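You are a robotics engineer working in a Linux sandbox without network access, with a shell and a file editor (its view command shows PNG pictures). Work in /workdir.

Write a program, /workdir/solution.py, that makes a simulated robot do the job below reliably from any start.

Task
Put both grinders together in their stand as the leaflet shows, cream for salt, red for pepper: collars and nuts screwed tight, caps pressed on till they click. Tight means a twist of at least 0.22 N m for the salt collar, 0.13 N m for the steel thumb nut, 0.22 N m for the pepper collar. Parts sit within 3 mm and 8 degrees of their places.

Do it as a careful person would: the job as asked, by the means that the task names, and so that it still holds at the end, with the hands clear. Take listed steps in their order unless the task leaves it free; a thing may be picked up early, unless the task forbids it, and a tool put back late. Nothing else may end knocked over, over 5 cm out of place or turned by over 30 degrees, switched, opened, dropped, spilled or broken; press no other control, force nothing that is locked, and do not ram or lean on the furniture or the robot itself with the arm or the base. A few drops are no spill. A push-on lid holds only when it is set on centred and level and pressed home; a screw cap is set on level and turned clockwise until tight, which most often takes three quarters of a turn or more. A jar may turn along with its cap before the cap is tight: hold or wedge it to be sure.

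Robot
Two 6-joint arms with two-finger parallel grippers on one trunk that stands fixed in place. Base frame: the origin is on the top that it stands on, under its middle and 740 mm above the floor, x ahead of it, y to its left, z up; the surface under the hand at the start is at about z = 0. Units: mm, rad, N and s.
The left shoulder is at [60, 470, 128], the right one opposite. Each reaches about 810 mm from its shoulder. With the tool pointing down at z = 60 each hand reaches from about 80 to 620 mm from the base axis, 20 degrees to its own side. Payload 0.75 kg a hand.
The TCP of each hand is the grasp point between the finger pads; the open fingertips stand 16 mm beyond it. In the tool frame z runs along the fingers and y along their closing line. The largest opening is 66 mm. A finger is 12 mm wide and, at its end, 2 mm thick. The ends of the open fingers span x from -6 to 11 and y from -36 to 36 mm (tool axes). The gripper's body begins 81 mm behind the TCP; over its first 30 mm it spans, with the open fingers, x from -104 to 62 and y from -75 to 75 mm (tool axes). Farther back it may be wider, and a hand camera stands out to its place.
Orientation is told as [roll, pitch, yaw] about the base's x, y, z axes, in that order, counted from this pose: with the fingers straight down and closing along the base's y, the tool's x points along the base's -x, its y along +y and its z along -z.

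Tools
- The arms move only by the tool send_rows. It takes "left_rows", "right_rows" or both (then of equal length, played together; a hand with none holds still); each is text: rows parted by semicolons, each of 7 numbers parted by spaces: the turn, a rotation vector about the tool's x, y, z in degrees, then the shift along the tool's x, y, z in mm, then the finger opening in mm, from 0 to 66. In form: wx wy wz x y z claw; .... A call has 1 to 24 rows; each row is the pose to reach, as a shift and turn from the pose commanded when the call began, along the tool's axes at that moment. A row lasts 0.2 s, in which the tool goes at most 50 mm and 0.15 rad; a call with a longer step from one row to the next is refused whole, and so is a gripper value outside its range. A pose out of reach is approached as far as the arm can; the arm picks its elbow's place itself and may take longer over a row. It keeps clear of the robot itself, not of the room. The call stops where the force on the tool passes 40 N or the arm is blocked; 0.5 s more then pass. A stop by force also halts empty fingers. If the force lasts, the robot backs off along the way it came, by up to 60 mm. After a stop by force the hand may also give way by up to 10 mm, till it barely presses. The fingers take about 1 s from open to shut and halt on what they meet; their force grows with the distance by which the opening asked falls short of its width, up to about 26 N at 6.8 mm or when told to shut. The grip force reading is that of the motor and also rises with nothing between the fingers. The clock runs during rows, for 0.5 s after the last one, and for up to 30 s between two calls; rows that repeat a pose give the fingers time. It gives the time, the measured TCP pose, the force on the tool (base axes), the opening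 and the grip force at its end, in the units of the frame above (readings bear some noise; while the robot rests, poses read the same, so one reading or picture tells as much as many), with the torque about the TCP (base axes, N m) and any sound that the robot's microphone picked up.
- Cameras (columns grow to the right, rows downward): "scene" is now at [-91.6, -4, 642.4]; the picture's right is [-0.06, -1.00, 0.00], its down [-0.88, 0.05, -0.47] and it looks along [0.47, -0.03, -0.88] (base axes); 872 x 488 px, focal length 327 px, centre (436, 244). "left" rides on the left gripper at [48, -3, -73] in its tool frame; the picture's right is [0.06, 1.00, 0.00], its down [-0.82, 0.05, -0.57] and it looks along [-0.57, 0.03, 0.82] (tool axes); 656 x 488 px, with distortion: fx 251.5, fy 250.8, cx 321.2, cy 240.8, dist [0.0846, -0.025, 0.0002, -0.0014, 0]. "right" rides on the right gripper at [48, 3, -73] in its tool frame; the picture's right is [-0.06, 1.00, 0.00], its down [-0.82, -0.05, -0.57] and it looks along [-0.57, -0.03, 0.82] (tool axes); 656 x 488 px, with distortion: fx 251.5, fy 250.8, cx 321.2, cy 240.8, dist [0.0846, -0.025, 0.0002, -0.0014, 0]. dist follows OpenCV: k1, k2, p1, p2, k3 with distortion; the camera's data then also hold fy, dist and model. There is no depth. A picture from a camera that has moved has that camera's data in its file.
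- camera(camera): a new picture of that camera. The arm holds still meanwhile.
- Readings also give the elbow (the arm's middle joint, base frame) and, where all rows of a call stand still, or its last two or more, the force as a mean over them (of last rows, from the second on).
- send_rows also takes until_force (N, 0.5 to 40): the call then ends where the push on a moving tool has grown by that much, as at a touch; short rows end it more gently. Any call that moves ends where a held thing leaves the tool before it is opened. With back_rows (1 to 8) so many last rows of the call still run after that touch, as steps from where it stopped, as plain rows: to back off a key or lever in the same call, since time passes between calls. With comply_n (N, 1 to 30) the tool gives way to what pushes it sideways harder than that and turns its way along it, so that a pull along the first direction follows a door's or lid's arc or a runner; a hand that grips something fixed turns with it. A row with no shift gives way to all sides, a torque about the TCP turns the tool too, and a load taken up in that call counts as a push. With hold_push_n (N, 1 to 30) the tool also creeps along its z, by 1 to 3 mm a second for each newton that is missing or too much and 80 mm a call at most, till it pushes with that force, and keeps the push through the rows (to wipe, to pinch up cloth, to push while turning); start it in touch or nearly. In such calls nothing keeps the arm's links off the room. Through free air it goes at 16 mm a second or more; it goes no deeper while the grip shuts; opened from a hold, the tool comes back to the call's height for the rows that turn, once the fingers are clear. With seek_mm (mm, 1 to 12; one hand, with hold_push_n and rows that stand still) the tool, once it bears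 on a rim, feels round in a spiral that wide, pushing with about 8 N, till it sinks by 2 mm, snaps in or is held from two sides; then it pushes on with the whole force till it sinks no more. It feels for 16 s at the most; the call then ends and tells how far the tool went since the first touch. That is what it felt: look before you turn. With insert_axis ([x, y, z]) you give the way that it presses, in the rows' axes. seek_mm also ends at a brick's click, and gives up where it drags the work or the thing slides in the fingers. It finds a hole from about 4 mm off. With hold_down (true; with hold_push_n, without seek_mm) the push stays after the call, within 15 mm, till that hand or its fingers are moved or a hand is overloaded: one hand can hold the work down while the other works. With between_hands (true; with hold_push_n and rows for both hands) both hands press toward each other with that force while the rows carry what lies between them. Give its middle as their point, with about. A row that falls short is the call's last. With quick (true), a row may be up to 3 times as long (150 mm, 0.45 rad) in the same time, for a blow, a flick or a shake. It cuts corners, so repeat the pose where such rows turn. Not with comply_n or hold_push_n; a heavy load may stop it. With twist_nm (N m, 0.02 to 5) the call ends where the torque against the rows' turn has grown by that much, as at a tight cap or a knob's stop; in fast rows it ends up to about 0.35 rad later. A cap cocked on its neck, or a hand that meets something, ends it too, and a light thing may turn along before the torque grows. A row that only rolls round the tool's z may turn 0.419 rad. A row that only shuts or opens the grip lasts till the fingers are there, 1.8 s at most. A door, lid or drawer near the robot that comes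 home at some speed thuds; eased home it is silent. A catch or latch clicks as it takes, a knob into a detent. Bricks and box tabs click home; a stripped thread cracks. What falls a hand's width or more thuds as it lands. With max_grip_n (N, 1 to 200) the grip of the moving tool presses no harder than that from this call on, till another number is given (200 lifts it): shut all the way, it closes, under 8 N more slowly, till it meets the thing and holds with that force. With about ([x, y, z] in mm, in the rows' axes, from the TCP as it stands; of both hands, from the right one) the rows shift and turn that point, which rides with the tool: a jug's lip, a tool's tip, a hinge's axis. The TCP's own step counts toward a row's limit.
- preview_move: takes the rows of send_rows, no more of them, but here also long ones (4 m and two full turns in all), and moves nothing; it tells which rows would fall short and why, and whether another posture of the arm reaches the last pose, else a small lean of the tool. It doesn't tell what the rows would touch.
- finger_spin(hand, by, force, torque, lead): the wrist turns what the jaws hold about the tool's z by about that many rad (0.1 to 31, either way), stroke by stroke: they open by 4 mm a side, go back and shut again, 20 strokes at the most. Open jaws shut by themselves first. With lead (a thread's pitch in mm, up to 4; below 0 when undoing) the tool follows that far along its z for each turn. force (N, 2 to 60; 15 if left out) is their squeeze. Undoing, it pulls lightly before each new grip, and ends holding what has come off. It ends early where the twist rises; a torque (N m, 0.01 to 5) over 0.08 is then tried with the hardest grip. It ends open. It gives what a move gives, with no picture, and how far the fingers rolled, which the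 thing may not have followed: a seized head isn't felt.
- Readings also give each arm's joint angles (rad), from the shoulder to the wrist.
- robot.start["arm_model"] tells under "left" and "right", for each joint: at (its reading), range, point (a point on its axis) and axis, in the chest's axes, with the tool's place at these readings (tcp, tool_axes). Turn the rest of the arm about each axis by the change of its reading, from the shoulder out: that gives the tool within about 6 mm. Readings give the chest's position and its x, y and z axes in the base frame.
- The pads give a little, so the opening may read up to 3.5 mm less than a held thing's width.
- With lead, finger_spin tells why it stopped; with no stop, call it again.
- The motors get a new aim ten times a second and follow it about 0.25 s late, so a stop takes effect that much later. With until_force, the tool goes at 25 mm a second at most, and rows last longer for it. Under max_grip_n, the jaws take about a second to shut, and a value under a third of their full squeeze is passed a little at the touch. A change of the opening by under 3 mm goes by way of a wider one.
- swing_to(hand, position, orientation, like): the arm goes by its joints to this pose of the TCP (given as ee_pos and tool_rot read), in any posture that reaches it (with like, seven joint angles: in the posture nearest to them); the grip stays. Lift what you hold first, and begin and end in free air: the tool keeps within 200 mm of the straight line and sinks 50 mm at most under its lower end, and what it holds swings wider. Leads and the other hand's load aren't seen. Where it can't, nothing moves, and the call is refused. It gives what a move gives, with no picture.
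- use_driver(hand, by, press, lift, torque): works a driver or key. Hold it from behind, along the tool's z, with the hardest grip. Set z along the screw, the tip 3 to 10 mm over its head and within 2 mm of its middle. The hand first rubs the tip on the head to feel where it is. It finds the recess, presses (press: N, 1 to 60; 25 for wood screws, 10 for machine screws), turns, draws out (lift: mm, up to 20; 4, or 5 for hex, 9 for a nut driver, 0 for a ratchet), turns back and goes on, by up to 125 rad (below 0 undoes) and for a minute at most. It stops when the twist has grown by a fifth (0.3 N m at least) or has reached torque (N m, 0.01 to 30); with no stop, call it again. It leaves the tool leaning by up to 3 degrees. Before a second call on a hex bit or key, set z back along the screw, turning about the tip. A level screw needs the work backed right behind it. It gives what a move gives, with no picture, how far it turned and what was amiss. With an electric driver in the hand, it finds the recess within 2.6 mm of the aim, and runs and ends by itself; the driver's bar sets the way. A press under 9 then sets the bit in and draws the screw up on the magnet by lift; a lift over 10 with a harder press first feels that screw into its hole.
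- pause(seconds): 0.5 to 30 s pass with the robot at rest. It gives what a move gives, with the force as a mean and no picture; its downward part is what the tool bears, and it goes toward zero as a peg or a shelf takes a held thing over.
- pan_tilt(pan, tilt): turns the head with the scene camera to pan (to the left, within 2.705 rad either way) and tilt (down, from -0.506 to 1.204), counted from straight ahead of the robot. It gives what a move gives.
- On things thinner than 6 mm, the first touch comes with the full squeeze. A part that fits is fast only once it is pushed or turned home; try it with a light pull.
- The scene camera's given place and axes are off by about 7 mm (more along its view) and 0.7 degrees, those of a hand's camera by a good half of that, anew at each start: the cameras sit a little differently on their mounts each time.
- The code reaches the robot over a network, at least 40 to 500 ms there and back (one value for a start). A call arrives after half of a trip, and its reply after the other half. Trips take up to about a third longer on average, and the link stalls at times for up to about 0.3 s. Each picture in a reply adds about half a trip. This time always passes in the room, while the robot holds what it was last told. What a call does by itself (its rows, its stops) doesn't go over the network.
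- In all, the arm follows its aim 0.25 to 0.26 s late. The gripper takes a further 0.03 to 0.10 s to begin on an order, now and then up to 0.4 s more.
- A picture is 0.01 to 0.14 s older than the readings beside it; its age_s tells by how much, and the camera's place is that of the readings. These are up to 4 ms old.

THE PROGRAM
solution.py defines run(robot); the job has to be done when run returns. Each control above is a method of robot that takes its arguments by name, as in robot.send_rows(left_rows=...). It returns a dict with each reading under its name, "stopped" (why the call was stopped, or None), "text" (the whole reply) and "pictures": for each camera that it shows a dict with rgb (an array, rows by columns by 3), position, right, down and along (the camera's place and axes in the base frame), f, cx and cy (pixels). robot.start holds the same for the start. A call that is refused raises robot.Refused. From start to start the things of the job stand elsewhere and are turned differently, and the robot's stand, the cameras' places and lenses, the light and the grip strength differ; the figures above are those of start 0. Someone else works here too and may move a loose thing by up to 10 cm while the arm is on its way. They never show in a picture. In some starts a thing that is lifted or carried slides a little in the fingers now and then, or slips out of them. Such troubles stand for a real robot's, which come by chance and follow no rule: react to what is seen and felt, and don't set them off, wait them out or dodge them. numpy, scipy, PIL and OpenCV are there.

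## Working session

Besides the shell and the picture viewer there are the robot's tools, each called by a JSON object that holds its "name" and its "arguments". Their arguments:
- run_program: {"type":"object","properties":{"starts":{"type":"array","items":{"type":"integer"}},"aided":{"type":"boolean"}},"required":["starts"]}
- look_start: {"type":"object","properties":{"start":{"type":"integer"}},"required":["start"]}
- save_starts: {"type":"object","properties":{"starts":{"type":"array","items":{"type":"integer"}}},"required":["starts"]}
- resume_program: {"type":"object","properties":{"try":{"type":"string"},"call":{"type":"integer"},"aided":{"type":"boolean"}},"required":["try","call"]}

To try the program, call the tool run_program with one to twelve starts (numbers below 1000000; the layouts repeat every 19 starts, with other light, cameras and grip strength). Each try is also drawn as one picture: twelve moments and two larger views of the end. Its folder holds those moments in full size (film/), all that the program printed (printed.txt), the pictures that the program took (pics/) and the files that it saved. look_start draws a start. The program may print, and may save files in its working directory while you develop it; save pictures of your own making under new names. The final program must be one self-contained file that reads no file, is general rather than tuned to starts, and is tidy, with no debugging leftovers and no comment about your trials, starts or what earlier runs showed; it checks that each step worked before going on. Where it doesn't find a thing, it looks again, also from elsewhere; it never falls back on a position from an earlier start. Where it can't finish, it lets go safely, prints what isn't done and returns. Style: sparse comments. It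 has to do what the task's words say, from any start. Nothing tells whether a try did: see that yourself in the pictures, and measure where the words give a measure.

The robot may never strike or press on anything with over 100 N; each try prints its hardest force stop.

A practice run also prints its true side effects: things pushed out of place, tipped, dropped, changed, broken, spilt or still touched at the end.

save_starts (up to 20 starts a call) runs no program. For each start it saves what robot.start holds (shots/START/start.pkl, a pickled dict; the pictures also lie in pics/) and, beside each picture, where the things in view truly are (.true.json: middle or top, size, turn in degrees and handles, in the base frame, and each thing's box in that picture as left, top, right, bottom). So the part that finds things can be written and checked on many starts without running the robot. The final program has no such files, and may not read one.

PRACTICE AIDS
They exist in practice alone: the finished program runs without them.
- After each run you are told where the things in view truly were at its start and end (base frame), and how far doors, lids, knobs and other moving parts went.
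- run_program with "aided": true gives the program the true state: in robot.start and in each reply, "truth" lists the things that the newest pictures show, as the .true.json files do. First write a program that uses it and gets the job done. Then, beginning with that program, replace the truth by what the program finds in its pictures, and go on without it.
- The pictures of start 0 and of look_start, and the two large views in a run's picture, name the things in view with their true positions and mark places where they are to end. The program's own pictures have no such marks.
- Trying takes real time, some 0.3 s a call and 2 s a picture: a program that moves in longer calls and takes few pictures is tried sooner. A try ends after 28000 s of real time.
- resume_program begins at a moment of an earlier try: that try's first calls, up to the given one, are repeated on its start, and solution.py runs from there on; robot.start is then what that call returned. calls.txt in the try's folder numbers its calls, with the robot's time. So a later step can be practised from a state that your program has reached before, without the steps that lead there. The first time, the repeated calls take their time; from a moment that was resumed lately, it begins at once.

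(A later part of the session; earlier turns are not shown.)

```bash
cd /workdir; for s in 88 77; do echo "=== $s"; grep -v -E "  bear" runs/027_start$s/notes.txt | awk '/CK pepperseal/{p=1} p' | awk -v s=$s 's==88||/CK saltcollar/{q=1} q' | cut -c1-230 | head -70; done
```

```text
=== 88
192 CK pepperseal
194   go [-1.1  0.4 -1.1  0.2  0.0  0.1] dq [ 3.0 -0.2  4.1 -1.5 -1.6  6.0] F [-0.5  1.9 -0.3] 5
194 pick salt collar [242.9 233.1   4.0] [0.5 3.9 0.2] 0.78 yaw -0.26 lean 0.00
196   go [ 0.6 -1.3  1.0 -0.1 -0.2 -0.3] dq [ 2.4 -0.1 -4.5 -2.0  2.0 -0.6] F [-0.4 -1.1  1.5] 5
197   go [ 1.3 -0.6  5.5 -0.4 -0.6  0.5] dq [ -1.8 -17.3  -1.5  -1.1   6.0   8.5] F [-4.5  3.5 27.7] 3
198   go [ 1.4 -0.7  5.6 -0.4 -0.6  0.5] dq [ -0.0 -17.1  -2.1  -4.6   6.6  12.5] F [-4.6  4.9 34.7] 1
198   go [ 1.2 -0.3 -0.0 -0.3 -0.5 -0.1] dq [ -0.4   0.9  -1.1  -4.2  -3.9 -11.4] F [ 0.9 -1.1 23.3] 1
198 bad grip 65.30 [ 1.2 -0.3  5.6]
201   go [-1.1 -0.6 -1.1 -0.3  0.4  0.2] dq [-0.5  2.0  2.2  8.8 -3.7 -1.9] F [-0.2  0.5 -1.8] 4
201 MISHAP the collar was not gripped well
203   go [ 1.0 -1.3  1.1 -0.3 -0.3  0.2] dq [ 1.5 -1.1 -2.7 -2.2 -3.4  5.4] F [ 0.5 -0.4 -1.1] 9
203 pick salt collar [243.4 237.0   4.0] [-0.6  0.8  0.1] 0.77 yaw 0.52 lean 0.00
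205   go [ 0.4 -0.6  1.2 -0.2 -0.1  0.2] dq [ 2.2 -2.5 -1.9  0.8  1.4  0.6] F [ 0.7 -0.5  0.9] 5
206   go [ 0.6 -0.8  5.4 -0.3 -0.2  0.2] dq [ -0.3 -13.9  -5.4   0.5  13.6  -0.8] F [-3.5  3.3 24.8] 3
207   go [ 1.0 -1.3  5.5 -0.5 -0.3  0.2] dq [ -0.2 -14.6  -5.0   0.5  10.0  -0.5] F [-2.3  2.6 31.2] 1
208   go [ 0.8 -0.8 -0.0 -0.4 -0.2  0.2] dq [-0.4 -0.3  0.4 -0.3 -6.7 -0.2] F [ 1.4 -2.4 22.9] 1
208 bad grip 65.00 [ 0.8 -0.8  5.5]
210   go [-0.5  1.3 -1.1  0.2  0.3 -0.0] dq [-3.1  2.2  2.0  3.2  2.1 -5.7] F [ 0.1 -0.9 -1.5] 4
210 MISHAP the collar was not gripped well
214   go [ 0.8  0.1  0.9 -0.3 -0.3  0.2] dq [-1.6 -4.7  1.9 -1.4 -4.5  2.7] F [ 0.4  0.3 -1.1] 14
214 pick salt collar [242.8 237.8   4.0] [-1.4  1.3  0.3] 0.77 yaw -0.79 lean 0.00
216   go [-0.3 -1.3 -0.5 -0.1 -0.1 -0.5] dq [ 4.1  2.1 -0.5 -0.5 -4.1 -3.0] F [ 0.5 -0.3  1.4] 5
216   go [-0.2 -1.1  5.5 -0.2 -0.3  0.5] dq [  3.5 -15.1  -4.3  -1.9  13.2  13.2] F [-3.1  3.5 18.5] 1
217   go [ 0.2 -1.3  5.4 -0.3 -0.3  0.9] dq [  2.8 -14.4  -4.9  -1.8  12.0  20.4] F [-7.7  5.9 34.9] 1
218   go [ 0.2 -0.9  0.1 -0.3 -0.5  0.2] dq [ 1.0 -1.9  2.1  0.4 -7.7 -8.7] F [-2.3 -3.0 22.5] 1
218 bad grip 65.00 [ 0.2 -0.9  5.5]
221   go [ 0.8  3.5 -0.9  0.3  0.2 -0.0] dq [-8.6 -0.8  4.9 -0.9  2.7 -8.5] F [-0.8  0.6 -2.3] 4
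221 MISHAP the collar was not gripped well
225   go [ 0.9 -1.5  2.1 -0.5 -0.1  0.1] dq [-1.3 -2.3 -4.5  3.8  0.3 -1.3] F [ 0.3 -1.0 -1.1] 18
225 pick salt collar [241.3 239.0   4.0] [-0.7  2.1  0.3] 0.77 yaw 1.05 lean 0.00
227   go [-0.2  0.0 -0.5 -0.1 -0.1  0.2] dq [ 2.3 -0.4  2.8 -3.1 -4.5  2.4] F [-0.6 -0.1  1.8] 5
228   go [ 0.8 -0.5  5.3 -0.3 -0.3  0.2] dq [ -1.6 -15.1  -3.9   0.9  11.7  -1.5] F [-3.9  4.3 19.1] 1
228   go [ 0.8 -0.6  5.3 -0.3 -0.3  0.2] dq [  0.2 -14.9  -4.2  -2.0  11.8   0.2] F [-5.3  6.2 29.4] 1
228 bad grip 64.50 [ 0.8 -0.6  5.3]
231   go [-0.9  0.3 -1.7  0.2  0.2 -0.0] dq [ 1.2  4.3  1.5  0.8 -0.2  0.4] F [-0.2  1.1 -2.2] 4
231 MISHAP the collar was not gripped well
236   go [ 1.0  1.1  0.6  0.1 -0.0  0.1] dq [-4.1 -0.9 -1.2 -1.1  3.3 -0.9] F [ 0.8 -1.1 -0.7] 23
236 pick salt collar [240.6 241.2   4.0] [ 0.3 -0.8  0.4] 0.77 yaw -1.31 lean 0.00
238   go [-0.1 -1.6  1.1 -0.0 -0.1 -0.6] dq [ 4.4 -0.5 -4.5 -1.1  3.6 -0.4] F [-0.6 -0.1  0.3] 5
239   go [ 0.5 -1.9  5.4 -0.4 -0.5  0.2] dq [  4.2 -13.8  -5.8  -3.4  10.1   9.6] F [-5.7  3.6 25.6] 3
240   go [ 1.0 -2.1  5.4 -0.7 -0.4  0.5] dq [  0.8 -14.8  -4.5   1.3   5.7   8.0] F [-7.0  4.5 36.5] 1
241   go [ 0.4 -1.5  0.1 -0.3 -0.4 -0.9] dq [  2.2   0.1  -0.4  -0.2  -6.4 -19.5] F [-0.9 -3.2 17.9] 1
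241 bad grip 65.50 [ 0.4 -1.5  5.5]
243   go [ 1.5  2.6 -1.3  0.4  0.2  0.9] dq [-8.6  3.8  0.9 -1.7  2.6  8.0] F [-0.5  0.5 -2.3] 4
243 MISHAP the collar was not gripped well
247   go [-0.0  0.4  0.5 -0.3  0.1 -0.0] dq [-3.3 -3.7  2.4  4.5 -1.7 -5.7] F [-0.7 -0.2 -1.1] 14
247 pick salt collar [240.9 240.4   4.0] [0.4 1.6 0.1] 0.78 yaw 0.00 lean 0.00
249   go [ 0.4 -0.2 -0.9  0.1  0.0  0.4] dq [-0.2  3.7 -1.1 -0.8 -1.7  7.7] F [ 0.1 -1.1  0.3] 5
250   go [ 0.7 -0.9  5.4 -0.4 -0.1  0.1] dq [ -1.4 -13.9  -5.5   2.6  13.1  -0.6] F [-3.2  2.5 24.1] 1
251   go [ 0.7 -0.8  5.5 -0.5 -0.3  0.2] dq [  0.2 -16.7  -2.3  -0.8   8.5   4.2] F [-4.9  3.1 33.6] 1
251 bad grip 66.00 [ 0.7 -0.8  5.5]
253   go [-1.4  0.4 -1.8  0.3  0.2 -0.5] dq [ 3.4  4.5  2.1 -1.4  0.1 -5.1] F [-0.6 -0.5 -0.9] 4
253 MISHAP the collar was not gripped well
255   go [ 1.1  1.2 -0.3 -0.3 -0.0  0.1] dq [-7.3 -4.7  5.3  2.1 -5.7 -6.2] F [-0.5  1.2 -1.4] 7
256   go [ 0.2 -3.5  0.5  0.1 -0.2 -0.1] dq [ -5.6 -11.2   8.4  -2.0   1.4  -3.2] F [-0.2 -0.1 -0.9] 1
=== 77
275 CK saltcollardown
278 turn 1.43 [-2.1 -0.5 75.0] F [-1.6  1.2  7.1] T [-19.0  -3.0   2.0] 49.90 False
283 measure salt collar [ 0.1 -0.1 73.1] ax[-0.2 -0.0] 0.74 group 0.69 [-3.2  1.6  0.0] seat 66
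284   go [ 1.6 -0.3 -0.6 -0.1 -0.3  0.1] dq [-1.1  0.9  0.8 -4.7 -4.7  1.2] F [ 1.4 -3.5 -0.1] 1
285   go [ 0.0  0.6 -0.7  0.1  0.1  0.2] dq [ 0.2 -1.0  4.1 -1.3 -2.7  3.5] F [-0.2  1.1 -1.3] 1
287 regrip 49.20 [-0.4 -0.7 21.2]
294 turn 2.90 [-0.7  1.6 71.6] F [1.0 0.1 5.2] T [  7.0 -24.0   4.0] 49.20 False
298 measure salt collar [ 0.1 -0.0 71.3] ax[-0.3 -0.2] 0.73 group 0.66 [-0.8  0.8 -2.4] seat 66
300   go [ 1.5 -0.4  0.8  0.2 -0.0  0.2] dq [-2.0  1.2 -4.6 -1.8  2.5  1.1] F [ 0.1 -1.1  0.5] 1
301   go [ 1.1 -0.9 -1.2 -0.2  0.1  0.2] dq [-0.9  3.5 -1.5 -1.6 -4.3 -0.8] F [ 1.2 -2.9  0.2] 1
302   go [-0.1 -0.7  0.7  0.1  0.4  0.3] dq [ 1.1  0.6 -3.4 -0.3  1.6  1.6] F [-0.2 -0.3 -0.8] 1
303   go [ 0.1 -1.5  0.4 -0.4  0.3  0.3] dq [-0.5  1.6 -3.8  3.4 -2.4 -0.1] F [ 1.2 -4.6  1.0] 1
304 regrip 50.20 [-2.2 -0.2 21.0]
310 turn 2.90 [-0.8 -2.2 70.0] F [0.0 1.5 3.1] T [ -1.0 -15.0   5.0] 50.20 False
314 measure salt collar [-0.2 -0.5 69.8] ax[-0.3 -0.1] 0.74 group 0.53 [ 0.0  0.0 -3.2] seat 66
316   go [ 0.2  0.7  0.8 -0.3  0.0  0.4] dq [ 0.4 -6.1  7.0 -2.5 -5.6  8.1] F [-0.6  2.8 -0.9] 1
317   go [-0.5 -0.3  0.1 -0.3  0.3 -0.0] dq [ 0.1 -1.8  2.6  2.9 -4.0 -1.2] F [-1.6  2.7 -0.1] 1
319 regrip 49.10 [-1.9 -0.7 21.2]
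323 turn 2.88 [-0.2 -0.4 68.5] F [-0.5  1.9  6.4] T [  6.0 -14.0   2.0] 49.10 False
328 measure salt collar [ 0.1 -0.1 68.0] ax[-0.3 -0.1] 0.75 group 0.67 [ 0.0  0.8 -3.2] seat 66
330   go [ 1.7 -0.2 -1.2  0.1  0.1  0.5] dq [-4.1  4.9 -3.9  1.9  1.2  3.7] F [ 1.9 -3.9 -0.2] 1
330   go [-0.3 -1.0 -0.5 -0.1  0.1  0.3] dq [ 0.1  1.9 -1.5  2.5 -2.3  0.3] F [ 0.9 -3.9 -0.3] 1
331   go [ 0.8 -0.4 -0.3  0.0 -0.4  0.1] dq [ 1.2 -0.7  2.2 -6.3 -5.7  0.1] F [ 0.6 -0.6 -1.0] 1
333 regrip 50.00 [-1.3  0.4 22.4]
340 STOP stopped in row 15 (left hand): the torque grew by the amount asked; the commanded pose is  F [ 0.2 -1.7  0.2] T [7.0 1.0 1.0]
341 turn 1.72 [ 1.2 -0.6 66.6] F [-0.7 -0.1 -0.3] T [ 4.0 -2.0  0.0] 50.00 True
345 measure salt collar [ 0.1 -0.1 67.1] ax[-0.3 -0.1] 0.72 group 0.65 [ 0.8  0.0 -2.4] seat 66
347   go [-0.5  0.9 -3.0  0.3 -0.1 -0.0] dq [ 0.5  1.8  7.2 -0.1 -4.3  0.1] F [ 1.1  0.1 -0.9] 3
348   go [-0.1 -0.7  0.9  0.1 -0.1  0.0] dq [-0.2  0.4 -3.7  1.7  1.8  0.0] F [-0.5  0.6 -1.3] 1
349   go [ 0.4 -0.8  0.8 -0.1 -0.5  0.2] dq [ 0.9 -2.2  1.0 -3.1 -5.6  5.0] F [ 1.1 -2.5 -0.7] 1
350   go [ 0.5 -0.1 -0.1  0.1 -0.4  0.2] dq [-0.9  0.5 -0.3 -0.5 -0.6 -1.0] F [ 1.1 -3.6 -0.3] 1
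352   go [ 0.3 -0.6  2.7 -0.3 -0.5  0.2] dq [-0.1 -5.2 -0.8 -0.7 -1.8 -1.2] F [-0.3 -0.3  1.8] 3
352 cup [ 0.4 -1.4 16.7] [-0.3 -0.3  1.8]
354 regrip 39.50 [-1.4  0.4 33.4]
357 tighten at [ 0.4 -1.6 29.7]
360 STOP stopped in row 5 (left hand): the torque grew by the amount asked; the commanded pose is n F [-0.8  0.4  0.2] T [-8.0  0.0 -2.0]
361 tighten 0.06 [-0.6  0.3 66.0] F [-0.2  0.4 -2.2] T [ 7.0 -4.0 -1.0] 39.50 [33.0]
364   go [ 0.6  0.2 -3.2  0.4  0.1 -0.1] dq [-1.0  6.8 -0.2 -0.8  0.5 -2.2] F [ 0.2 -1.0 -1.4] 3
366   go [-0.1  0.1  0.3 -0.0  0.1  0.1] dq [ 0.2 -0.3 -0.4 -0.2  0.9  3.0] F [ 0.7 -1.5 -0.5] 6
366 measure salt collar [-0.2 -0.2 66.7] ax[ 0.1 -0.1] 0.79 group 0.73 [ 0.0  1.6 -4.0] seat 66
370   go [ 1.6  0.1  0.3  0.0 -0.1 -0.1] dq [-3.9  1.7 -2.7 -2.0  0.8 -4.3] F [ 0.9 -0.3  1.3] 12
370 CK saltcollar
372   go [-0.3 -0.3 -0.7 -0.4  0.2  0.0] dq [ 1.3  4.9 -2.2 -2.4  5.3  1.8] F [ 0.4  1.2 -0.1] 5
372 pick pepper collar [ 250.1 -281.6    4.0] [-4.1  2.1  0.0] 0.80 yaw 0.26 lean 0.00
375   go [ 0.9 -1.3  0.1 -0.2 -0.0  0.3] dq [-3.3  0.5 -1.1 -3.9  3.4 -5.3] F [-0.2 -0.1  0.8] 5
376   go [ 0.0  0.7  1.3 -0.1 -0.1 -0.1] dq [ 3.0 -2.1 -3.4 -2.3  5.5  7.1] F [0.9 0.6 2.3] 1
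377   go [-0.2  0.3  0.3 -0.2 -0.2  0.1] dq [ 1.8  1.8 -3.4 -1.6  5.4  0.0] F [ 0.1 -0.6  3.8] 1
378 gripped 49.90 miss [-0.2  0.3  0.3] seen [-1.6  1.6  0.3] in hand [ 2.8 -0.1 16.5] 0.64
381 STOP stopped in row 8 (right hand): the held thing left the tool; the commanded pose is now the F [1.0 2.6 0.7] T [ 1.0  7.0 -1.0]
381 MISHAP the collar slipped out of the fingers
384   go [ 0.1 -0.2 -0.4  0.1 -0.2  0.3] dq [ 0.6 -2.4  4.3 -2.1 -5.4 -3.9] F [-1.0 -1.5 -1.4] 5
387   go [-0.1  0.4 -0.7  0.2 -0.2 -0.5] dq [ 1.8 -1.1  3.4 -1.6 -6.0 10.9] F [1.3 2.4 0.9] 5
389   go [-0.3  0.5  0.9  0.4 -0.1 -0.1] dq [ 0.2 -4.1  0.5  2.7 -2.8  2.4] F [1.0 2.2 0.5] 5
392   go [ 1.0 -0.0 -1.7 -0.3  0.2 -0.2] dq [-1.0  6.9 -1.7 -1.8  0.4  2.2] F [-1.9 -1.8 -1.0] 5
392 confirmed [('head', 0.73), ('cap', 0.79), ('ring', 0.23), ('spring', -1.0), ('cone', -1.0), ('washer', -1.0), ('nut', -1.0)]
392 find collar [(0.81, array([ 245.5, -272.7,    4.3])), (-0.39, array([ 144.6, -142.6,    2.2])), (-0.53, array([ 313.8, -244.4,    3.3])), (-0.53, array([ 292.2, -144.9,    4.0]))]
396   go [ 1.2  1.0  1.3  0.0 -0.2 -0.0] dq [ 1.2  1.4 -6.3 -2.7  2.4  2.5] F [1.2 1.2 0.6] 9
396 pick pepper collar [ 245.5 -272.7    4.0] [-0.2 -0.0  0.1] 0.76 yaw 0.79 lean 0.00
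398   go [ 0.1  0.3 -1.1 -0.1  0.2  0.1] dq [ 2.4  5.5 -1.9 -3.0 -0.3  2.9] F [0.8 0.1 0.4] 5
399   go [-0.2 -0.1  0.1  0.0  0.0  0.2] dq [ 0.5 -0.7  0.4 -0.7  0.6  0.1] F [-2.4 -2.0 14.1] 1
401 gripped 49.80 miss [-0.2 -0.1  0.1] seen [ 0.6 -0.7  0.3] in hand [ 1.9 -0.0 16.3] 0.70
405   go [-0.9 -0.7  0.4  0.0 -0.1  0.3] dq [ 1.4 -4.0  3.9 -0.9 -0.5 -4.5] F [-0.5 -2.8 -1.3] 13
405 inspect far 49.80 in hand [ 1.7 -0.1 16.2] ax[0.6 0.1] 0.60 target [ 0.4  1.9 -0.1] 0.39
407   go [-1.8  1.4  1.9  0.0 -0.4 -0.1] dq [ 8.0 -1.7 -4.3 -6.1  3.1 10.8] F [-0.3  0.0  1.1] 4
408   go [ 0.3  0.9  0.4  0.1  0.1 -0.2] dq [-1.2  2.1 -4.4  3.0  1.5  0.7] F [0.3 0.6 0.1] 3
408 inspect near 49.80 in hand [ 1.8 -0.0 16.2] ax[ 0.6 -0.0] 0.54 target [ 1.6 -1.6  0.1] 0.54
408    off [ 1.4  2.4 -0.0] 81.45 probe 0
410   go [-2.1  0.8  1.2 -0.2  0.3 -0.1] dq [ 6.6 -4.6  2.9 -2.6 -2.5  7.0] F [0.5 1.2 0.4] 1
410    off [-2.2  0.7 -0.0] 82.63 probe 0
411   go [ 0.4 -0.2 -0.3 -0.5 -0.3  0.1] dq [-0.8  1.3 -1.2 -1.2  2.2 -0.0] F [ 0.4 -0.3  0.9] 1
```

```bash
cd /workdir; grep -h " mount " runs/0*/notes.txt | awk '{print $NF}' | sort -n | head -20 | tr '\n' ' '; echo; grep -h " mount " runs/0*/notes.txt | wc -l; grep -v -E "  bear|  go" runs/027_start77/notes.txt | awk '$1>=408' | cut -c1-230 | head -60; ls runs/027_start87/pics | head -30; cat dev/ms.py
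```

```text
0.53 0.66 0.67 0.68 0.70 0.71 0.77 0.91 0.93 0.95 0.95 0.95 0.95 0.96 0.96 0.97 0.97 0.97 0.97 0.97 
147
408 inspect near 49.80 in hand [ 1.8 -0.0 16.2] ax[ 0.6 -0.0] 0.54 target [ 1.6 -1.6  0.1] 0.54
408    off [ 1.4  2.4 -0.0] 81.45 probe 0
410    off [-2.2  0.7 -0.0] 82.63 probe 0
411    off [ 0.5 -0.4 -0.0] 82.33 probe 0
412    foot [-0.1  0.2 81.2] for 75 F 8.20
412 peck collar [-0.1  0.2 81.2] rest 72.50
413 inspect near 49.80 in hand [ 1.5  0.0 16.7] ax[-0.8  0.0] 0.54 target [ 0.5 -0.2  0.0] 0.46
413    off [ 3.3 -1.1 -0.0] 77.95 probe 0
414    off [-2.9  0.4 -0.0] 81.16 probe 0
415    off [-0.1 -0.3 -0.0] 81.34 probe 0
416    foot [ 0.1  0.2 79.4] for 75 F 5.90
418    foot [-0.1  0.7 75.7] for 71 F 12.00
418 peck collar [-0.1  0.7 75.7] rest 72.50
418 CK peppercollardown
421 STOP stopped in row 2 (right hand): the torque grew by the amount asked; the commanded pose is  F [-0.2 -0.1  0.7] T [-7.0  6.0 -5.0]
422 turn 0.04 [-0.6 -0.4 75.8] F [-0.6 -1.3  0.5] T [ 9.0 -5.0 -1.0] 49.60 True
426 measure pepper collar [-3.3  0.8 68.4] ax[0.2 0.3] 0.18 group 0.21 [-3.2  0.8 -4.0] seat 66
430 regrip 48.50 [-0.8 -1.1 20.6]
434 STOP stopped in row 5 (right hand): the torque grew by the amount asked; the commanded pose is  F [-0.8 -0.4  0.6] T [ 6.0  6.0 -3.0]
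435 turn 0.94 [ 5.4 -3.4 70.6] F [-1.5 -0.6  0.5] T [ 6.0 -1.0  0.0] 48.40 True
439 measure pepper collar [-4.1  2.6 68.3] ax[0.4 0.1] 0.18 group 0.23 [-4.0  2.4 -4.0] seat 66
443 regrip 33.40 [-0.3 -2.2 21.3]
446 measure pepper collar [-2.6 -0.4 69.7] ax[0.8 2.1] 0.23 group 0.23 [-2.4  1.6 -4.0] seat 66
450 regrip 33.40 [-0.2 -1.0 21.5]
453 measure pepper collar [-1.8  0.1 69.0] ax[0.5 1.1] 0.18 group 0.24 [-1.6  0.8 -4.0] seat 66
460 regrip 33.40 [ 0.3 -1.4 21.0]
464 measure pepper collar [-1.7  0.2 68.3] ax[0.9 0.3] 0.18 group 0.23 [-1.6  0.8 -4.0] seat 66
469 regrip 33.40 [-1.0 -1.2 21.2]
472 measure pepper collar [-1.7 -0.3 69.0] ax[0.6 1.1] 0.21 group 0.26 [-1.6  0.8 -4.0] seat 66
475 regrip 33.40 [-1.1 -1.7 21.7]
478 measure pepper collar [-1.5  0.0 68.6] ax[0.9 0.6] 0.20 group 0.23 [-1.6  0.8 -4.0] seat 66
485 regrip 33.40 [-0.1 -1.7 22.5]
488 measure pepper collar [-1.7  0.9 68.3] ax[ 0.7 -0.0] 0.18 group 0.22 [-1.6  1.6 -4.0] seat 66
491 MISHAP the collar does not take its thread
495 pick pepper collar [226.8 -78.7  84.5] [-8.6 -0.5  0.0] -0.07 yaw -0.00 lean 0.00
505 confirmed [('head', 0.74), ('cap', 0.8), ('ring', 0.22), ('spring', -1.0), ('cone', 0.12), ('washer', -1.0), ('nut', -1.0)]
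505 find collar [(-0.46, array([ 146.0, -133.8,   -1.0])), (-0.53, array([ 312.0, -202.4,    4.9])), (-0.54, array([129.4, -47.9,   6.1])), (-0.54, array([ 296.4, -135.7,    6.3]))]
523 confirmed [('head', 0.73), ('cap', 0.76), ('ring', 0.77), ('spring', 0.4), ('cone', 0.3), ('washer', 0.29), ('nut', 0.28)]
523 find collar [(0.38, array([291.8, -86.0,   2.6])), (-0.11, array([166.7, -24.2,   3.3])), (-0.23, array([ 182.7, -120.9,    4.2])), (-0.49, array([ 190.8, -429.8,    4.6]))]
530 pick pepper collar [291.8 -86.0   4.0] [ 1.7  1.0 -0.1] 0.29 yaw 0.79 lean 0.00
530 MISHAP the collar cannot be found within reach
541 confirmed [('head', 0.73), ('cap', 0.8), ('ring', 0.21), ('spring', -1.0), ('cone', 0.18), ('washer', -1.0), ('nut', -1.0)]
541 find collar [(-0.48, array([ 146.6, -133.4,    2.8])), (-0.52, array([129.1, -47.8,   7.0])), (-0.56, array([ 296.1, -135.9,    3.8])), (-0.56, array([138.9, -94.5,   1.8]))]
559 confirmed [('head', 0.72), ('cap', 0.75), ('ring', 0.77), ('spring', 0.42), ('cone', 0.3), ('washer', 0.29), ('nut', 0.27)]
559 find collar [(0.38, array([293.0, -85.5,   6.4])), (-0.23, array([ 182.7, -119.1,    5.0])), (-0.25, array([181.0, -37.4,   4.4])), (-0.44, array([ 141.9, -135.9,    3.8]))]
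565 pick pepper collar [293.0 -85.5   4.0] [-0.4  0.2  0.1] 0.30 yaw 0.79 lean 0.00
565 MISHAP the collar cannot be found within reach
576 confirmed [('head', 0.74), ('cap', 0.8), ('ring', 0.22), ('spring', -1.0), ('cone', 0.24), ('washer', -1.0), ('nut', -1.0)]
576 find collar [(-0.46, array([ 146.6, -133.6,   -0.6])), (-0.52, array([ 292.8, -136.1,    7.1])), (-0.53, array([129.4, -48.0,   7.2])), (-0.56, array([139.0, -97.8,   4.5]))]
594 confirmed [('head', 0.73), ('cap', 0.77), ('ring', 0.77), ('spring', 0.43), ('cone', 0.31), ('washer', 0.27), ('nut', 0.24)]
594 find collar [(0.37, array([293.0, -85.7,   6.7])), (-0.18, array([ 182.8, -119.0,    4.8])), (-0.18, array([167.0, -24.7,   4.2])), (-0.43, array([ 35.5, -21.8,   4.0]))]
601 pick pepper collar [293.0 -85.7   4.0] [2.0 1.1 0.2] 0.33 yaw 0.79 lean 0.00
601 MISHAP the collar cannot be found within reach
612 confirmed [('head', 0.75), ('cap', 0.77), ('ring', 0.2), ('spring', -1.0), ('cone', 0.23), ('washer', -1.0), ('nut', -1.0)]
612 find collar [(-0.49, array([ 143.3, -133.9,    1.2])), (-0.53, array([129.4, -48.0,   6.9])), (-0.55, array([138.7, -97.2,   3.9])), (-0.57, array([ 296.5, -136.0,    3.8]))]
630 confirmed [('head', 0.71), ('cap', 0.75), ('ring', 0.76), ('spring', 0.42), ('cone', 0.29), ('washer', 0.31), ('nut', 0.21)]
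630 find collar [(0.37, array([293.1, -85.7,   6.5])), (-0.2, array([166.8, -24.4,   4.0])), (-0.21, array([ 182.7, -118.9,    4.9])), (-0.39, array([ 35.5, -23.8,   1.8]))]
636 pick pepper collar [293.1 -85.7   4.0] [-0.2  0.2  0.2] 0.30 yaw 0.79 lean 0.00
636 MISHAP the collar cannot be found within reach
000_left.json
000_left.png
000_right.json
000_right.png
000_scene.json
000_scene.png
002_left.json
002_left.png
005_right.json
005_right.png
008_left.json
008_left.png
010_left.json
010_left.png
013_left.json
013_left.png
015_left.json
015_left.png
018_left.json
018_left.png
020_left.json
020_left.png
023_left.json
023_left.png
025_left.json
025_left.png
029_right.json
029_right.png
031_right.json
031_right.png
import sys,glob; sys.path.insert(0,'/workdir/dev')
from sn import *
# ms.py run:pattern:slice ...
T=[];N=[]
for a in sys.argv[1:]:
    if a in('nodots','full'): continue
    r,p,*sl=a.split(':'); run=glob.glob(f'runs/{r}')[0]
    F=sorted({f for q in p.split(',') for f in glob.glob(f'{run}/snap/*{q}*.pkl')})
    if sl: F=F[slice(*[int(x) if x else None for x in sl])]
    for f in F:
        x=load(f); T.append(x); N.append(r.split('_start')[1]+' '+x[0].name)
T=T[:20]; cols=3 if len(T)<=6 else 4 if len(T)<=12 else 5
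sheet([tile(x[0],[] if 'full' in sys.argv else x[1],x[2],size=1500//cols,dots='nodots' not in sys.argv) for x in T],'pics/a.png',cols,N)
```

```bash
cd /workdir; ls runs/027_start77/pics | sed -n '1,400p' | grep png | tr '\n' ' '; grep -n "^ *[0-9]* .*" runs/027_start77/calls.txt | awk '$0~/ (40[5-9]|41[0-9]|42[0-9]|43[0-9]|44[0-3])\./' | cut -c1-120 | head -50
```

```text
000_left.png 000_right.png 000_scene.png 002_left.png 005_right.png 008_left.png 010_left.png 013_left.png 015_left.png 018_left.png 020_left.png 023_left.png 025_left.png 029_right.png 031_right.png 034_right.png 036_right.png 039_right.png 041_right.png 044_right.png 046_right.png 053_left.png 058_left.png 061_left.png 064_left.png 078_left.png 083_right.png 088_right.png 090_right.png 093_right.png 107_right.png 110_right.png 114_left.png 119_left.png 121_left.png 125_left.png 136_left.png 148_right.png 152_right.png 154_right.png 158_right.png 165_right.png 172_right.png 181_right.png 190_right.png 199_right.png 210_right.png 215_left.png 219_left.png 221_left.png 224_left.png 235_left.png 246_left.png 259_left.png 269_left.png 282_left.png 300_left.png 304_right.png 310_right.png 316_right.png 319_right.png 322_right.png 325_right.png 328_right.png 332_right.png 335_right.png 338_right.png 343_right.png 356_right.png 367_right.png 375_right.png 382_right.png 392_right.png 401_right.png 407_right.png 417_right.png 423_right.png 426_right.png 429_right.png 432_right.png 435_right.png 438_right.png 441_right.png 444_right.png 447_right.png 450_right.png 454_right.png 457_right.png 460_right.png 463_right.png 466_right.png 469_right.png 472_right.png 475_right.png 478_right.png 482_right.png 485_right.png 488_right.png 491_right.png 494_right.png 497_right.png 500_right.png 503_right.png 507_right.png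 510_right.png 513_right.png 516_right.png 519_right.png 522_right.png 525_right.png 528_right.png 531_right.png 534_right.png 538_right.png 541_right.png 544_right.png 547_right.png 550_right.png 553_right.png 556_right.png 559_right.png 297:297 405.2 s camera
298:298 407.0 s send_rows
299:299 408.3 s send_rows
300:300 408.6 s camera
301:301 409.8 s send_rows
302:302 410.7 s send_rows
303:303 411.7 s send_rows
304:304 412.8 s send_rows
305:305 413.0 s camera
306:306 414.1 s send_rows
307:307 415.2 s send_rows
308:308 416.2 s send_rows
309:309 417.5 s send_rows
310:310 418.7 s send_rows
311:311 419.9 s send_rows
312:312 421.0 s send_rows
313:313 422.0 s swing_to
314:314 422.9 s swing_to
315:315 424.1 s send_rows
316:316 425.6 s send_rows
317:317 425.9 s camera
318:318 427.1 s send_rows
319:319 428.1 s send_rows
320:320 429.8 s send_rows
321:321 430.9 s send_rows
322:322 432.1 s send_rows
323:323 434.3 s send_rows
324:324 435.3 s swing_to
325:325 436.3 s swing_to
326:326 437.4 s send_rows
327:327 438.8 s send_rows
328:328 439.0 s camera
329:329 440.8 s send_rows
330:330 441.8 s send_rows
331:331 443.1 s send_rows
```

View /workdir/runs/027_start77/film.png

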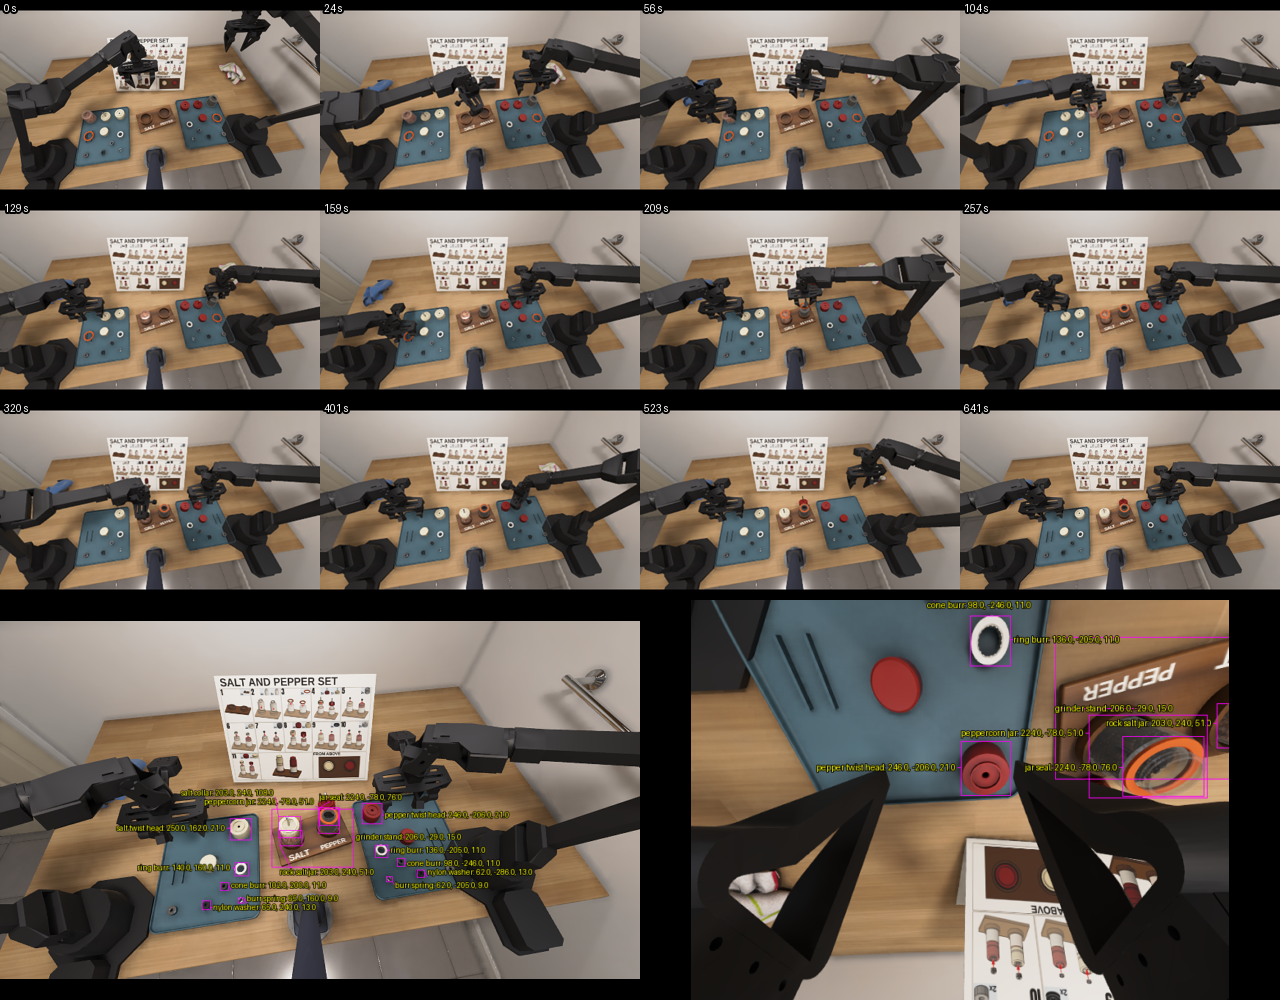

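```bash
cd /workdir; cat > dev/raw.py <<'E'
import sys,cv2,numpy as np,glob
# raw.py cols x0,y0,x1,y1 files...
cols=int(sys.argv[1]); x0,y0,x1,y1=map(int,sys.argv[2].split(','))
T=[]
for f in sys.argv[3:]:
    im=cv2.imread(f)[y0:y1,x0:x1]; w=1500//cols; im=cv2.resize(im,(w,int(w*im.shape[0]/im.shape[1])),interpolation=cv2.INTER_CUBIC)
    cv2.putText(im,f.split('_start')[-1].replace('pics/',''),(3,14),0,.5,(0,255,255),1); T.append(im)
while len(T)%cols: T.append(T[0]*0)
cv2.imwrite('pics/a.png',np.vstack([np.hstack(T[i:i+cols]) for i in range(0,len(T),cols)]))
E
P=runs/027_start77/pics; python3 dev/raw.py 4 100,0,560,400 $P/{310,332,335,338,343,356,367,375,382,450,463,482}_right.png
```

```text
(no output)
```

View /workdir/pics/a.png

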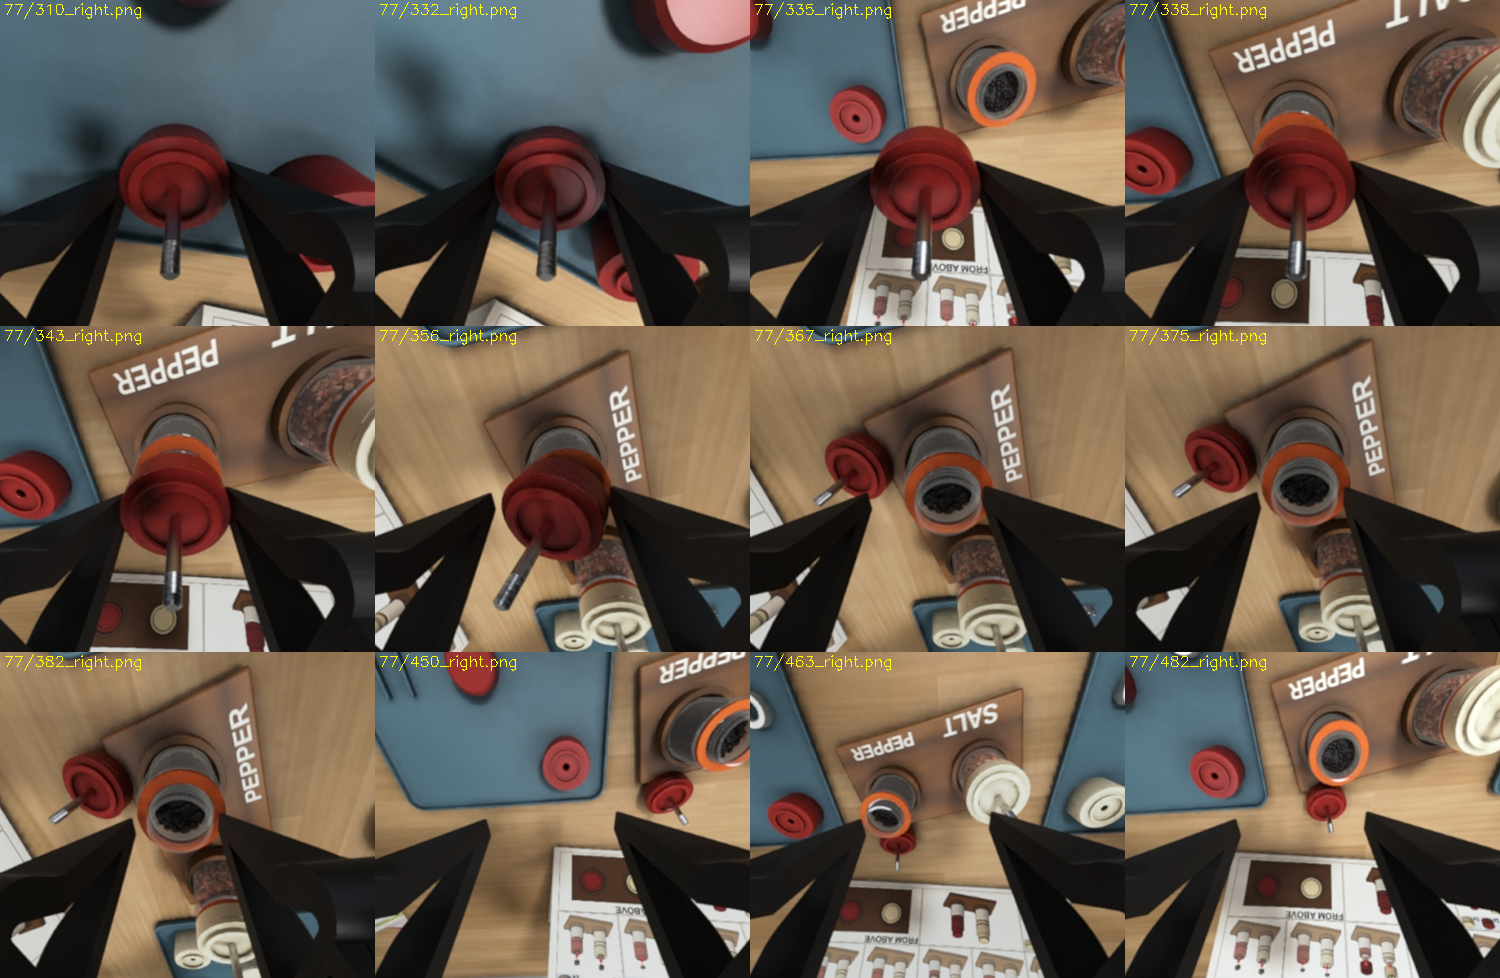

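```bash
cd /workdir; for r in 024 027; do for f in runs/${r}_*/notes.txt; do grep -A12 "pick .* collar" $f | grep -m2 gripped | cut -c1-150 | sed "s|^|${f:5:11} |"; done; done; grep -n "HOLD" solution.py | cut -c1-200; diff <(cat src_v6/c_job.py) src/c_job.py | head -150
```

```text
024_start56 222 gripped 49.40 miss [ 0.3  1.0 -1.3] seen [-0.5  1.0  1.2] in hand [-2.2  0.1 15.9] 0.63
024_start56 319 gripped 50.00 miss [ 0.3 -0.9 -0.0] seen [-0.4  0.2  0.4] in hand [-0.5 -0.0 16.4] 0.66
024_start58 280 gripped 49.50 miss [ 0.5  0.8 -0.7] seen [0.6 1.5 0.6] in hand [-2.6  0.0 16.2] 0.65
024_start58 401 gripped 49.90 miss [-0.5  0.2  0.5] seen [-0.5  0.6  0.2] in hand [-0.5 -0.0 17.4] 0.65
024_start59 208 gripped 49.80 miss [ 0.4 -0.0  0.1] seen [ 0.1 -0.4  1.1] in hand [-0.7  0.0 17.1] 0.70
024_start59 308 gripped 49.80 miss [ 0.4  0.6 -1.1] seen [-0.8 -0.5  0.9] in hand [ 0.5  0.0 15.6] 0.67
024_start60 229 gripped 49.90 miss [ 0.8 -0.4  0.4] seen [-0.3 -0.4 -0.0] in hand [ 1.8  0.0 17.9] 0.69
024_start60 330 gripped 50.00 miss [-0.9 -0.4  1.1] seen [ 0.1 -1.2  1.0] in hand [-1.5 -0.0 16.8] 0.70
024_start62 185 gripped 49.60 miss [-0.1  0.3 -1.3] seen [-0.1  1.3  0.5] in hand [-2.2  0.1 16.8] 0.65
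024_start62 288 gripped 48.30 miss [ 0.1 -1.4 -0.8] seen [-0.3 -0.3  0.9] in hand [-1.0 -0.1 15.9] 0.66
024_start63 250 gripped 50.00 miss [0.8 0.4 0.7] seen [-0.1 -0.3  0.1] in hand [ 0.2 -0.0 18.1] 0.69
024_start63 363 gripped 50.00 miss [-0.0  0.3  0.1] seen [-1.5  0.3  1.5] in hand [ 0.2  0.0 16.5] 0.60
024_start65 251 gripped 49.60 miss [-0.3 -0.3  0.3] seen [0.2 0.9 0.5] in hand [-0.4  0.1 17.2] 0.70
024_start65 374 gripped 50.00 miss [ 0.1 -0.4  0.3] seen [-0.1 -0.9  0.5] in hand [-0.6 -0.0 17.0] 0.59
024_start66 220 gripped 50.00 miss [-0.2  0.8  0.1] seen [0.5 1.3 1.0] in hand [-1.4  0.0 16.8] 0.72
024_start66 348 gripped 50.00 miss [ 0.9 -0.6 -0.5] seen [-0.4 -0.4  1.1] in hand [ 0.6  0.0 16.0] 0.73
024_start69 310 gripped 49.40 miss [-0.1  0.2 -0.2] seen [0.2 0.9 1.3] in hand [-0.8  0.0 16.6] 0.68
024_start69 406 gripped 49.90 miss [0.5 0.5 0.1] seen [-1.0  0.6  0.7] in hand [ 1.2 -0.0 16.7] 0.69
024_start71 183 gripped 49.80 miss [ 0.0 -0.6  0.4] seen [ 0.3  0.8 -0.6] in hand [-0.7  0.1 18.0] 0.66
024_start71 269 gripped 49.80 miss [ 0.2 -0.2  0.1] seen [-0.8  0.2  0.8] in hand [-0.2 -0.0 16.4] 0.61
024_start72 190 gripped 49.60 miss [ 0.8  0.2 -0.5] seen [-0.4 -0.4  0.2] in hand [-0.3 -0.0 17.6] 0.67
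024_start72 306 gripped 49.60 miss [-0.2  0.1  0.4] seen [-0.5 -0.3  0.0] in hand [-0.4 -0.0 17.5] 0.61
024_start74 198 gripped 49.80 miss [ 0.0  0.0 -0.7] seen [-0.1  1.2  0.6] in hand [-1.1  0.0 16.3] 0.70
024_start74 294 gripped 49.80 miss [-0.1 -0.0 -0.7] seen [-0.9  1.0  0.9] in hand [-0.2 -0.0 16.0] 0.63
027_start75 253 gripped 49.80 miss [-0.2  0.8 -0.2] seen [0.2 0.4 1.4] in hand [-1.6  0.1 18.3] 0.73
027_start75 367 gripped 49.80 miss [-0.8  0.3  0.5] seen [-1.0  0.7 -0.0] in hand [-2.0 -0.0 18.8] 0.71
027_start77 263 gripped 49.90 miss [0.3 0.5 0.4] seen [0.8 1.3 1.2] in hand [-0.3 -0.0 17.6] 0.66
027_start77 378 gripped 49.90 miss [-0.2  0.3  0.3] seen [-1.6  1.6  0.3] in hand [ 2.8 -0.1 16.5] 0.64
027_start80 208 gripped 50.00 miss [ 0.9 -0.3 -0.0] seen [ 0.0 -0.3  1.1] in hand [ 0.1  0.0 17.8] 0.68
027_start80 312 gripped 50.00 miss [-0.5  0.1 -0.2] seen [-0.7  0.6  1.4] in hand [-1.3 -0.0 17.4] 0.65
027_start81 231 gripped 49.80 miss [-0.1 -0.1  0.1] seen [-0.4 -0.2  0.3] in hand [-0.8  0.1 18.6] 0.69
027_start81 338 gripped 48.60 miss [ 0.5 -0.0 -0.0] seen [0.0 0.4 0.7] in hand [-0.7 -0.1 17.9] 0.56
027_start83 233 gripped 49.90 miss [-0.3 -1.0 -0.4] seen [-0.5 -1.0  0.4] in hand [ 0.2  0.0 18.8] 0.69
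027_start83 350 gripped 49.90 miss [-0.6 -0.2  0.0] seen [-0.6 -0.8  0.2] in hand [-1.6  0.0 18.4] 0.06
027_start86 250 gripped 49.90 miss [ 0.4 -0.0 -1.0] seen [-0.2  0.5  0.7] in hand [-0.4  0.0 17.9] 0.66
027_start86 364 gripped 49.60 miss [0.0 0.1 1.0] seen [ 0.6 -1.8  0.7] in hand [-0.7 -0.9 17.9] 0.61
027_start88 201 MISHAP the collar was not gripped well
027_start88 210 MISHAP the collar was not gripped well
027_start89 211 gripped 49.80 miss [-0.9 -0.6 -1.0] seen [-0.5  0.2  0.9] in hand [-1.2  0.0 17.9] 0.71
027_start89 323 gripped 49.80 miss [ 0.5 -0.4 -0.1] seen [ 0.5 -0.2 -0.5] in hand [-1.0  0.0 18.5] 0.51
027_start92 222 gripped 49.90 miss [ 0.3 -0.5 -1.1] seen [ 0.1 -0.6  0.5] in hand [ 0.2  0.0 17.4] 0.61
027_start92 329 gripped 49.90 miss [ 0.1 -0.1 -0.7] seen [-0.1 -0.9  0.4] in hand [ 0.2 -0.0 17.4] 0.68
027_start93 194 gripped 49.80 miss [ 0.2 -0.0  0.1] seen [-0.5 -0.5  0.7] in hand [ 0.3  0.0 18.5] 0.69
027_start93 320 gripped 49.80 miss [ 0.4 -0.3  0.5] seen [-0.1 -1.4  0.7] in hand [-0.7 -0.1 17.3] 0.67
735:HOLD = dict(jar=44, seal=-2, collar=2.5, spring=2, ring=7, cone=6, head=14, washer=-1.3, nut=2, cap=6)
916:        return body.copy([*body.at[:2], RIBS if z > 7.5 and HOLD[body.kind] < 0 else TRAY if z > 1.2 else 0], Z)
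1029:        if HOLD[part.kind] > 0:
1030:            return HOLD[part.kind]
1034:        return HOLD[part.kind] if beside else .6
1049:            cost = abs(yaw + .1 * arm.side) + 10 * (lean + abs(R[2, 1])) + .5 * (self.hold(part, yaw) - HOLD[part.kind])
1077:                self.travel(arm, shifted(self.grasp(part, R), aside + R[:, 2] / R[2, 2] * (part.height - HOLD[kind] + 28)))
6c6
< HOLD = dict(jar=44, seal=-2, collar=1, spring=2, ring=7, cone=6, head=14, washer=-1.3, nut=2, cap=6)
---
> HOLD = dict(jar=44, seal=-2, collar=2.5, spring=2, ring=7, cone=6, head=14, washer=-1.3, nut=2, cap=6)
19,20c19,20
< # Twists in N m: one that is surely tight, and the one that ends a stroke at once.
< TIGHTEN = dict(collar=(.25, .33), nut=(.17, .24))
---
> # The twist in N m at which a screwed part counts as tight.
> TIGHTEN = dict(collar=.22, nut=.13)
25c25,30
< PROBES = (0, 0, 0, 0, .8, -.8, 0, 1.3, -1.3, 0, .8, -.8, 2, -2)
---
> PROBES = (0, 0, 0, .8, -.8, 1.4, 0, -1.4, 0, 2, 0, -2, .8, -.8)
> 
> 
> def proven(twists, needed):
>     """Whether the noisy twists of the last strokes show that the needed one was passed."""
>     return twists[-1] > needed + .07 or sum(twists[-2:]) / 2 > needed + .03
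167c172
<                     g.loose[body.kind] = self.settled(body)
---
>                     g.loose[body.kind] = self.settled(body, TRAY)
179c184
<     def settled(body):
---
>     def settled(body, lowest=0):
181c186
<         z = body.at[2]
---
>         z = max(body.at[2], lowest)
338,351c343,361
<             R = self.plan(g, part, opening)
<             if R is None:
<                 continue
<             arm.opening = 66
<             # The spring's outline is true only along its axis.
<             aside = -40 * R[:, 0] * (kind == 'spring')
<             self.travel(arm, shifted(self.grasp(part, R), aside + R[:, 2] / R[2, 2] * (part.height - HOLD[kind] + 28)))
<             view = arm.look()
<             seen, score, _ = sight([view], part, 14, .5, self.bodies(part))
<             note('pick', g.name, kind, part.at, seen.at - part.at, score, 'yaw', yaw_of(R), 'lean', np.arccos(-R[2, 2]))  # D
<             snap(view, [seen], 'over_' + kind)  # D
<             if score > (.33 if kind in ('jar', 'spring') else .42):
<                 g.loose[kind] = seen.copy([*seen.at[:2], part.at[2]])
<                 return g.loose[kind], R
---
>             R, looks = self.plan(g, part, opening), 0
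>             while R is not None and looks < 3:
>                 arm.opening, looks = 66, looks + 1
>                 # The spring's outline is true only along its axis.
>                 aside = -40 * R[:, 0] * (kind == 'spring')
>                 self.travel(arm, shifted(self.grasp(part, R), aside + R[:, 2] / R[2, 2] * (part.height - HOLD[kind] + 28)))
>                 view = arm.look()
>                 seen, score, _ = sight([view], part, 14, .5, self.bodies(part))
>                 note('pick', g.name, kind, part.at, seen.at - part.at, score, 'yaw', yaw_of(R), 'lean', np.arccos(-R[2, 2]))  # D
>                 snap(view, [seen], 'over_' + kind)  # D
>                 if score < (.33 if kind in ('jar', 'spring') else .42):
>                     break
>                 off, planned = norm((seen.at - part.at)[:2]), R
>                 part.at[:2] = seen.at[:2]
>                 if off > 2.5:
>                     R = self.plan(g, part, opening)
>                 if R is not None and norm(R - planned) < .1:
>                     g.loose[kind] = part
>                     return part, R
366,367c376,378
<         miss = gap(arm.T, goal)[:3]  # D
<         arm.grip(0)
---
>         miss = gap(arm.T, goal)[:3]
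>         if norm(miss) < 5:
>             arm.grip(0)
445c456,457
<         if found > .35:
---
>         # Through the jar's glass the well shows poorly.
>         if found > (.48 if arm.held.kind == 'jar' and reach < 5 else .35):
470c482
<         arm, entry, caught, doubted = g.arm, ENTRY[kind], False, False
---
>         arm, entry, caught, doubted, highest = g.arm, ENTRY[kind], False, False, 0
510c522,525
<             entry, caught = min(g.foot()[2], ENTRY[kind]), True
---
>             # The nut's thread begins so little under the shaft's tip that a catch on the tip is the better gauge.
>             if kind == 'nut' and arm.T[2, 3] < highest - 1.8 and g.foot()[2] < PAST[kind] + 3:
>                 break
>             entry, caught, highest = min(g.foot()[2], ENTRY[kind]), True, max(highest, arm.T[2, 3])
547c562
<         arm, stiff, last, low, wedge = g.arm, False, False, 0, 0
---
>         arm, stiff, last, low, wedge, twists = g.arm, False, False, 0, 0, []
568,570c583,585
<                 tight = arm.wind(.6, .025, *TIGHTEN[kind])
<                 note('tighten', start - yaw_of(arm.T), g.foot(), 'F', arm.force, 'T', arm.torque * 100, arm.width, tight)  # D
<                 if tight:
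---
>                 twists.append(arm.wind(.6, .025, TIGHTEN[kind]))
>                 note('tighten', start - yaw_of(arm.T), g.foot(), 'F', arm.force, 'T', arm.torque * 100, arm.width, np.array(twists) * 100)  # D
>                 if proven(twists, TIGHTEN[kind]):
583c598
<         goal = shifted(self.grasp(part, R), Z * (24 if cup else 3 if part.kind == 'collar' else 1))
---
>         goal = shifted(self.grasp(part, R), Z * (22.5 if cup else 1.5 if part.kind == 'collar' else 1))
636c651
<         bodies = [g.pending.copy(g.point(SEAT['nut'])), *g.guides()]
---
>         bodies, twists = [g.pending.copy(g.point(SEAT['nut'])), *g.guides()], [0]
639c654
<         for stroke in range(20):
---
>         for stroke in range(12):
648,649c663,664
<             tight = False
<             if self.regrip(arm, bodies[0], R):
---
>             # In the middle of the pads the nut is not squeezed out when they slip.
>             if self.regrip(arm, bodies[0].copy(bodies[0].at - 2.5 * R[:, 0]), R):
651,654c666,669
<                 tight = arm.wind(.65, .03, *TIGHTEN['nut'])
<             note('tighten', turn_of(R.T @ arm.T[:3, :3])[2], 'F', arm.force, 'T', arm.twist * 100, arm.width, tight)  # D
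<             arm.loosen(7)
<             if tight:
---
>                 twists.append(arm.wind(.65, .03, TIGHTEN['nut']))
>             note('tighten', turn_of(R.T @ arm.T[:3, :3])[2], 'F', arm.force, 'T', arm.twist * 100, arm.width, np.array(twists) * 100)  # D
>             arm.loosen(max(WIDTH['nut'] - arm.width, 0) + 7)
>             if proven(twists, TIGHTEN['nut']):
```

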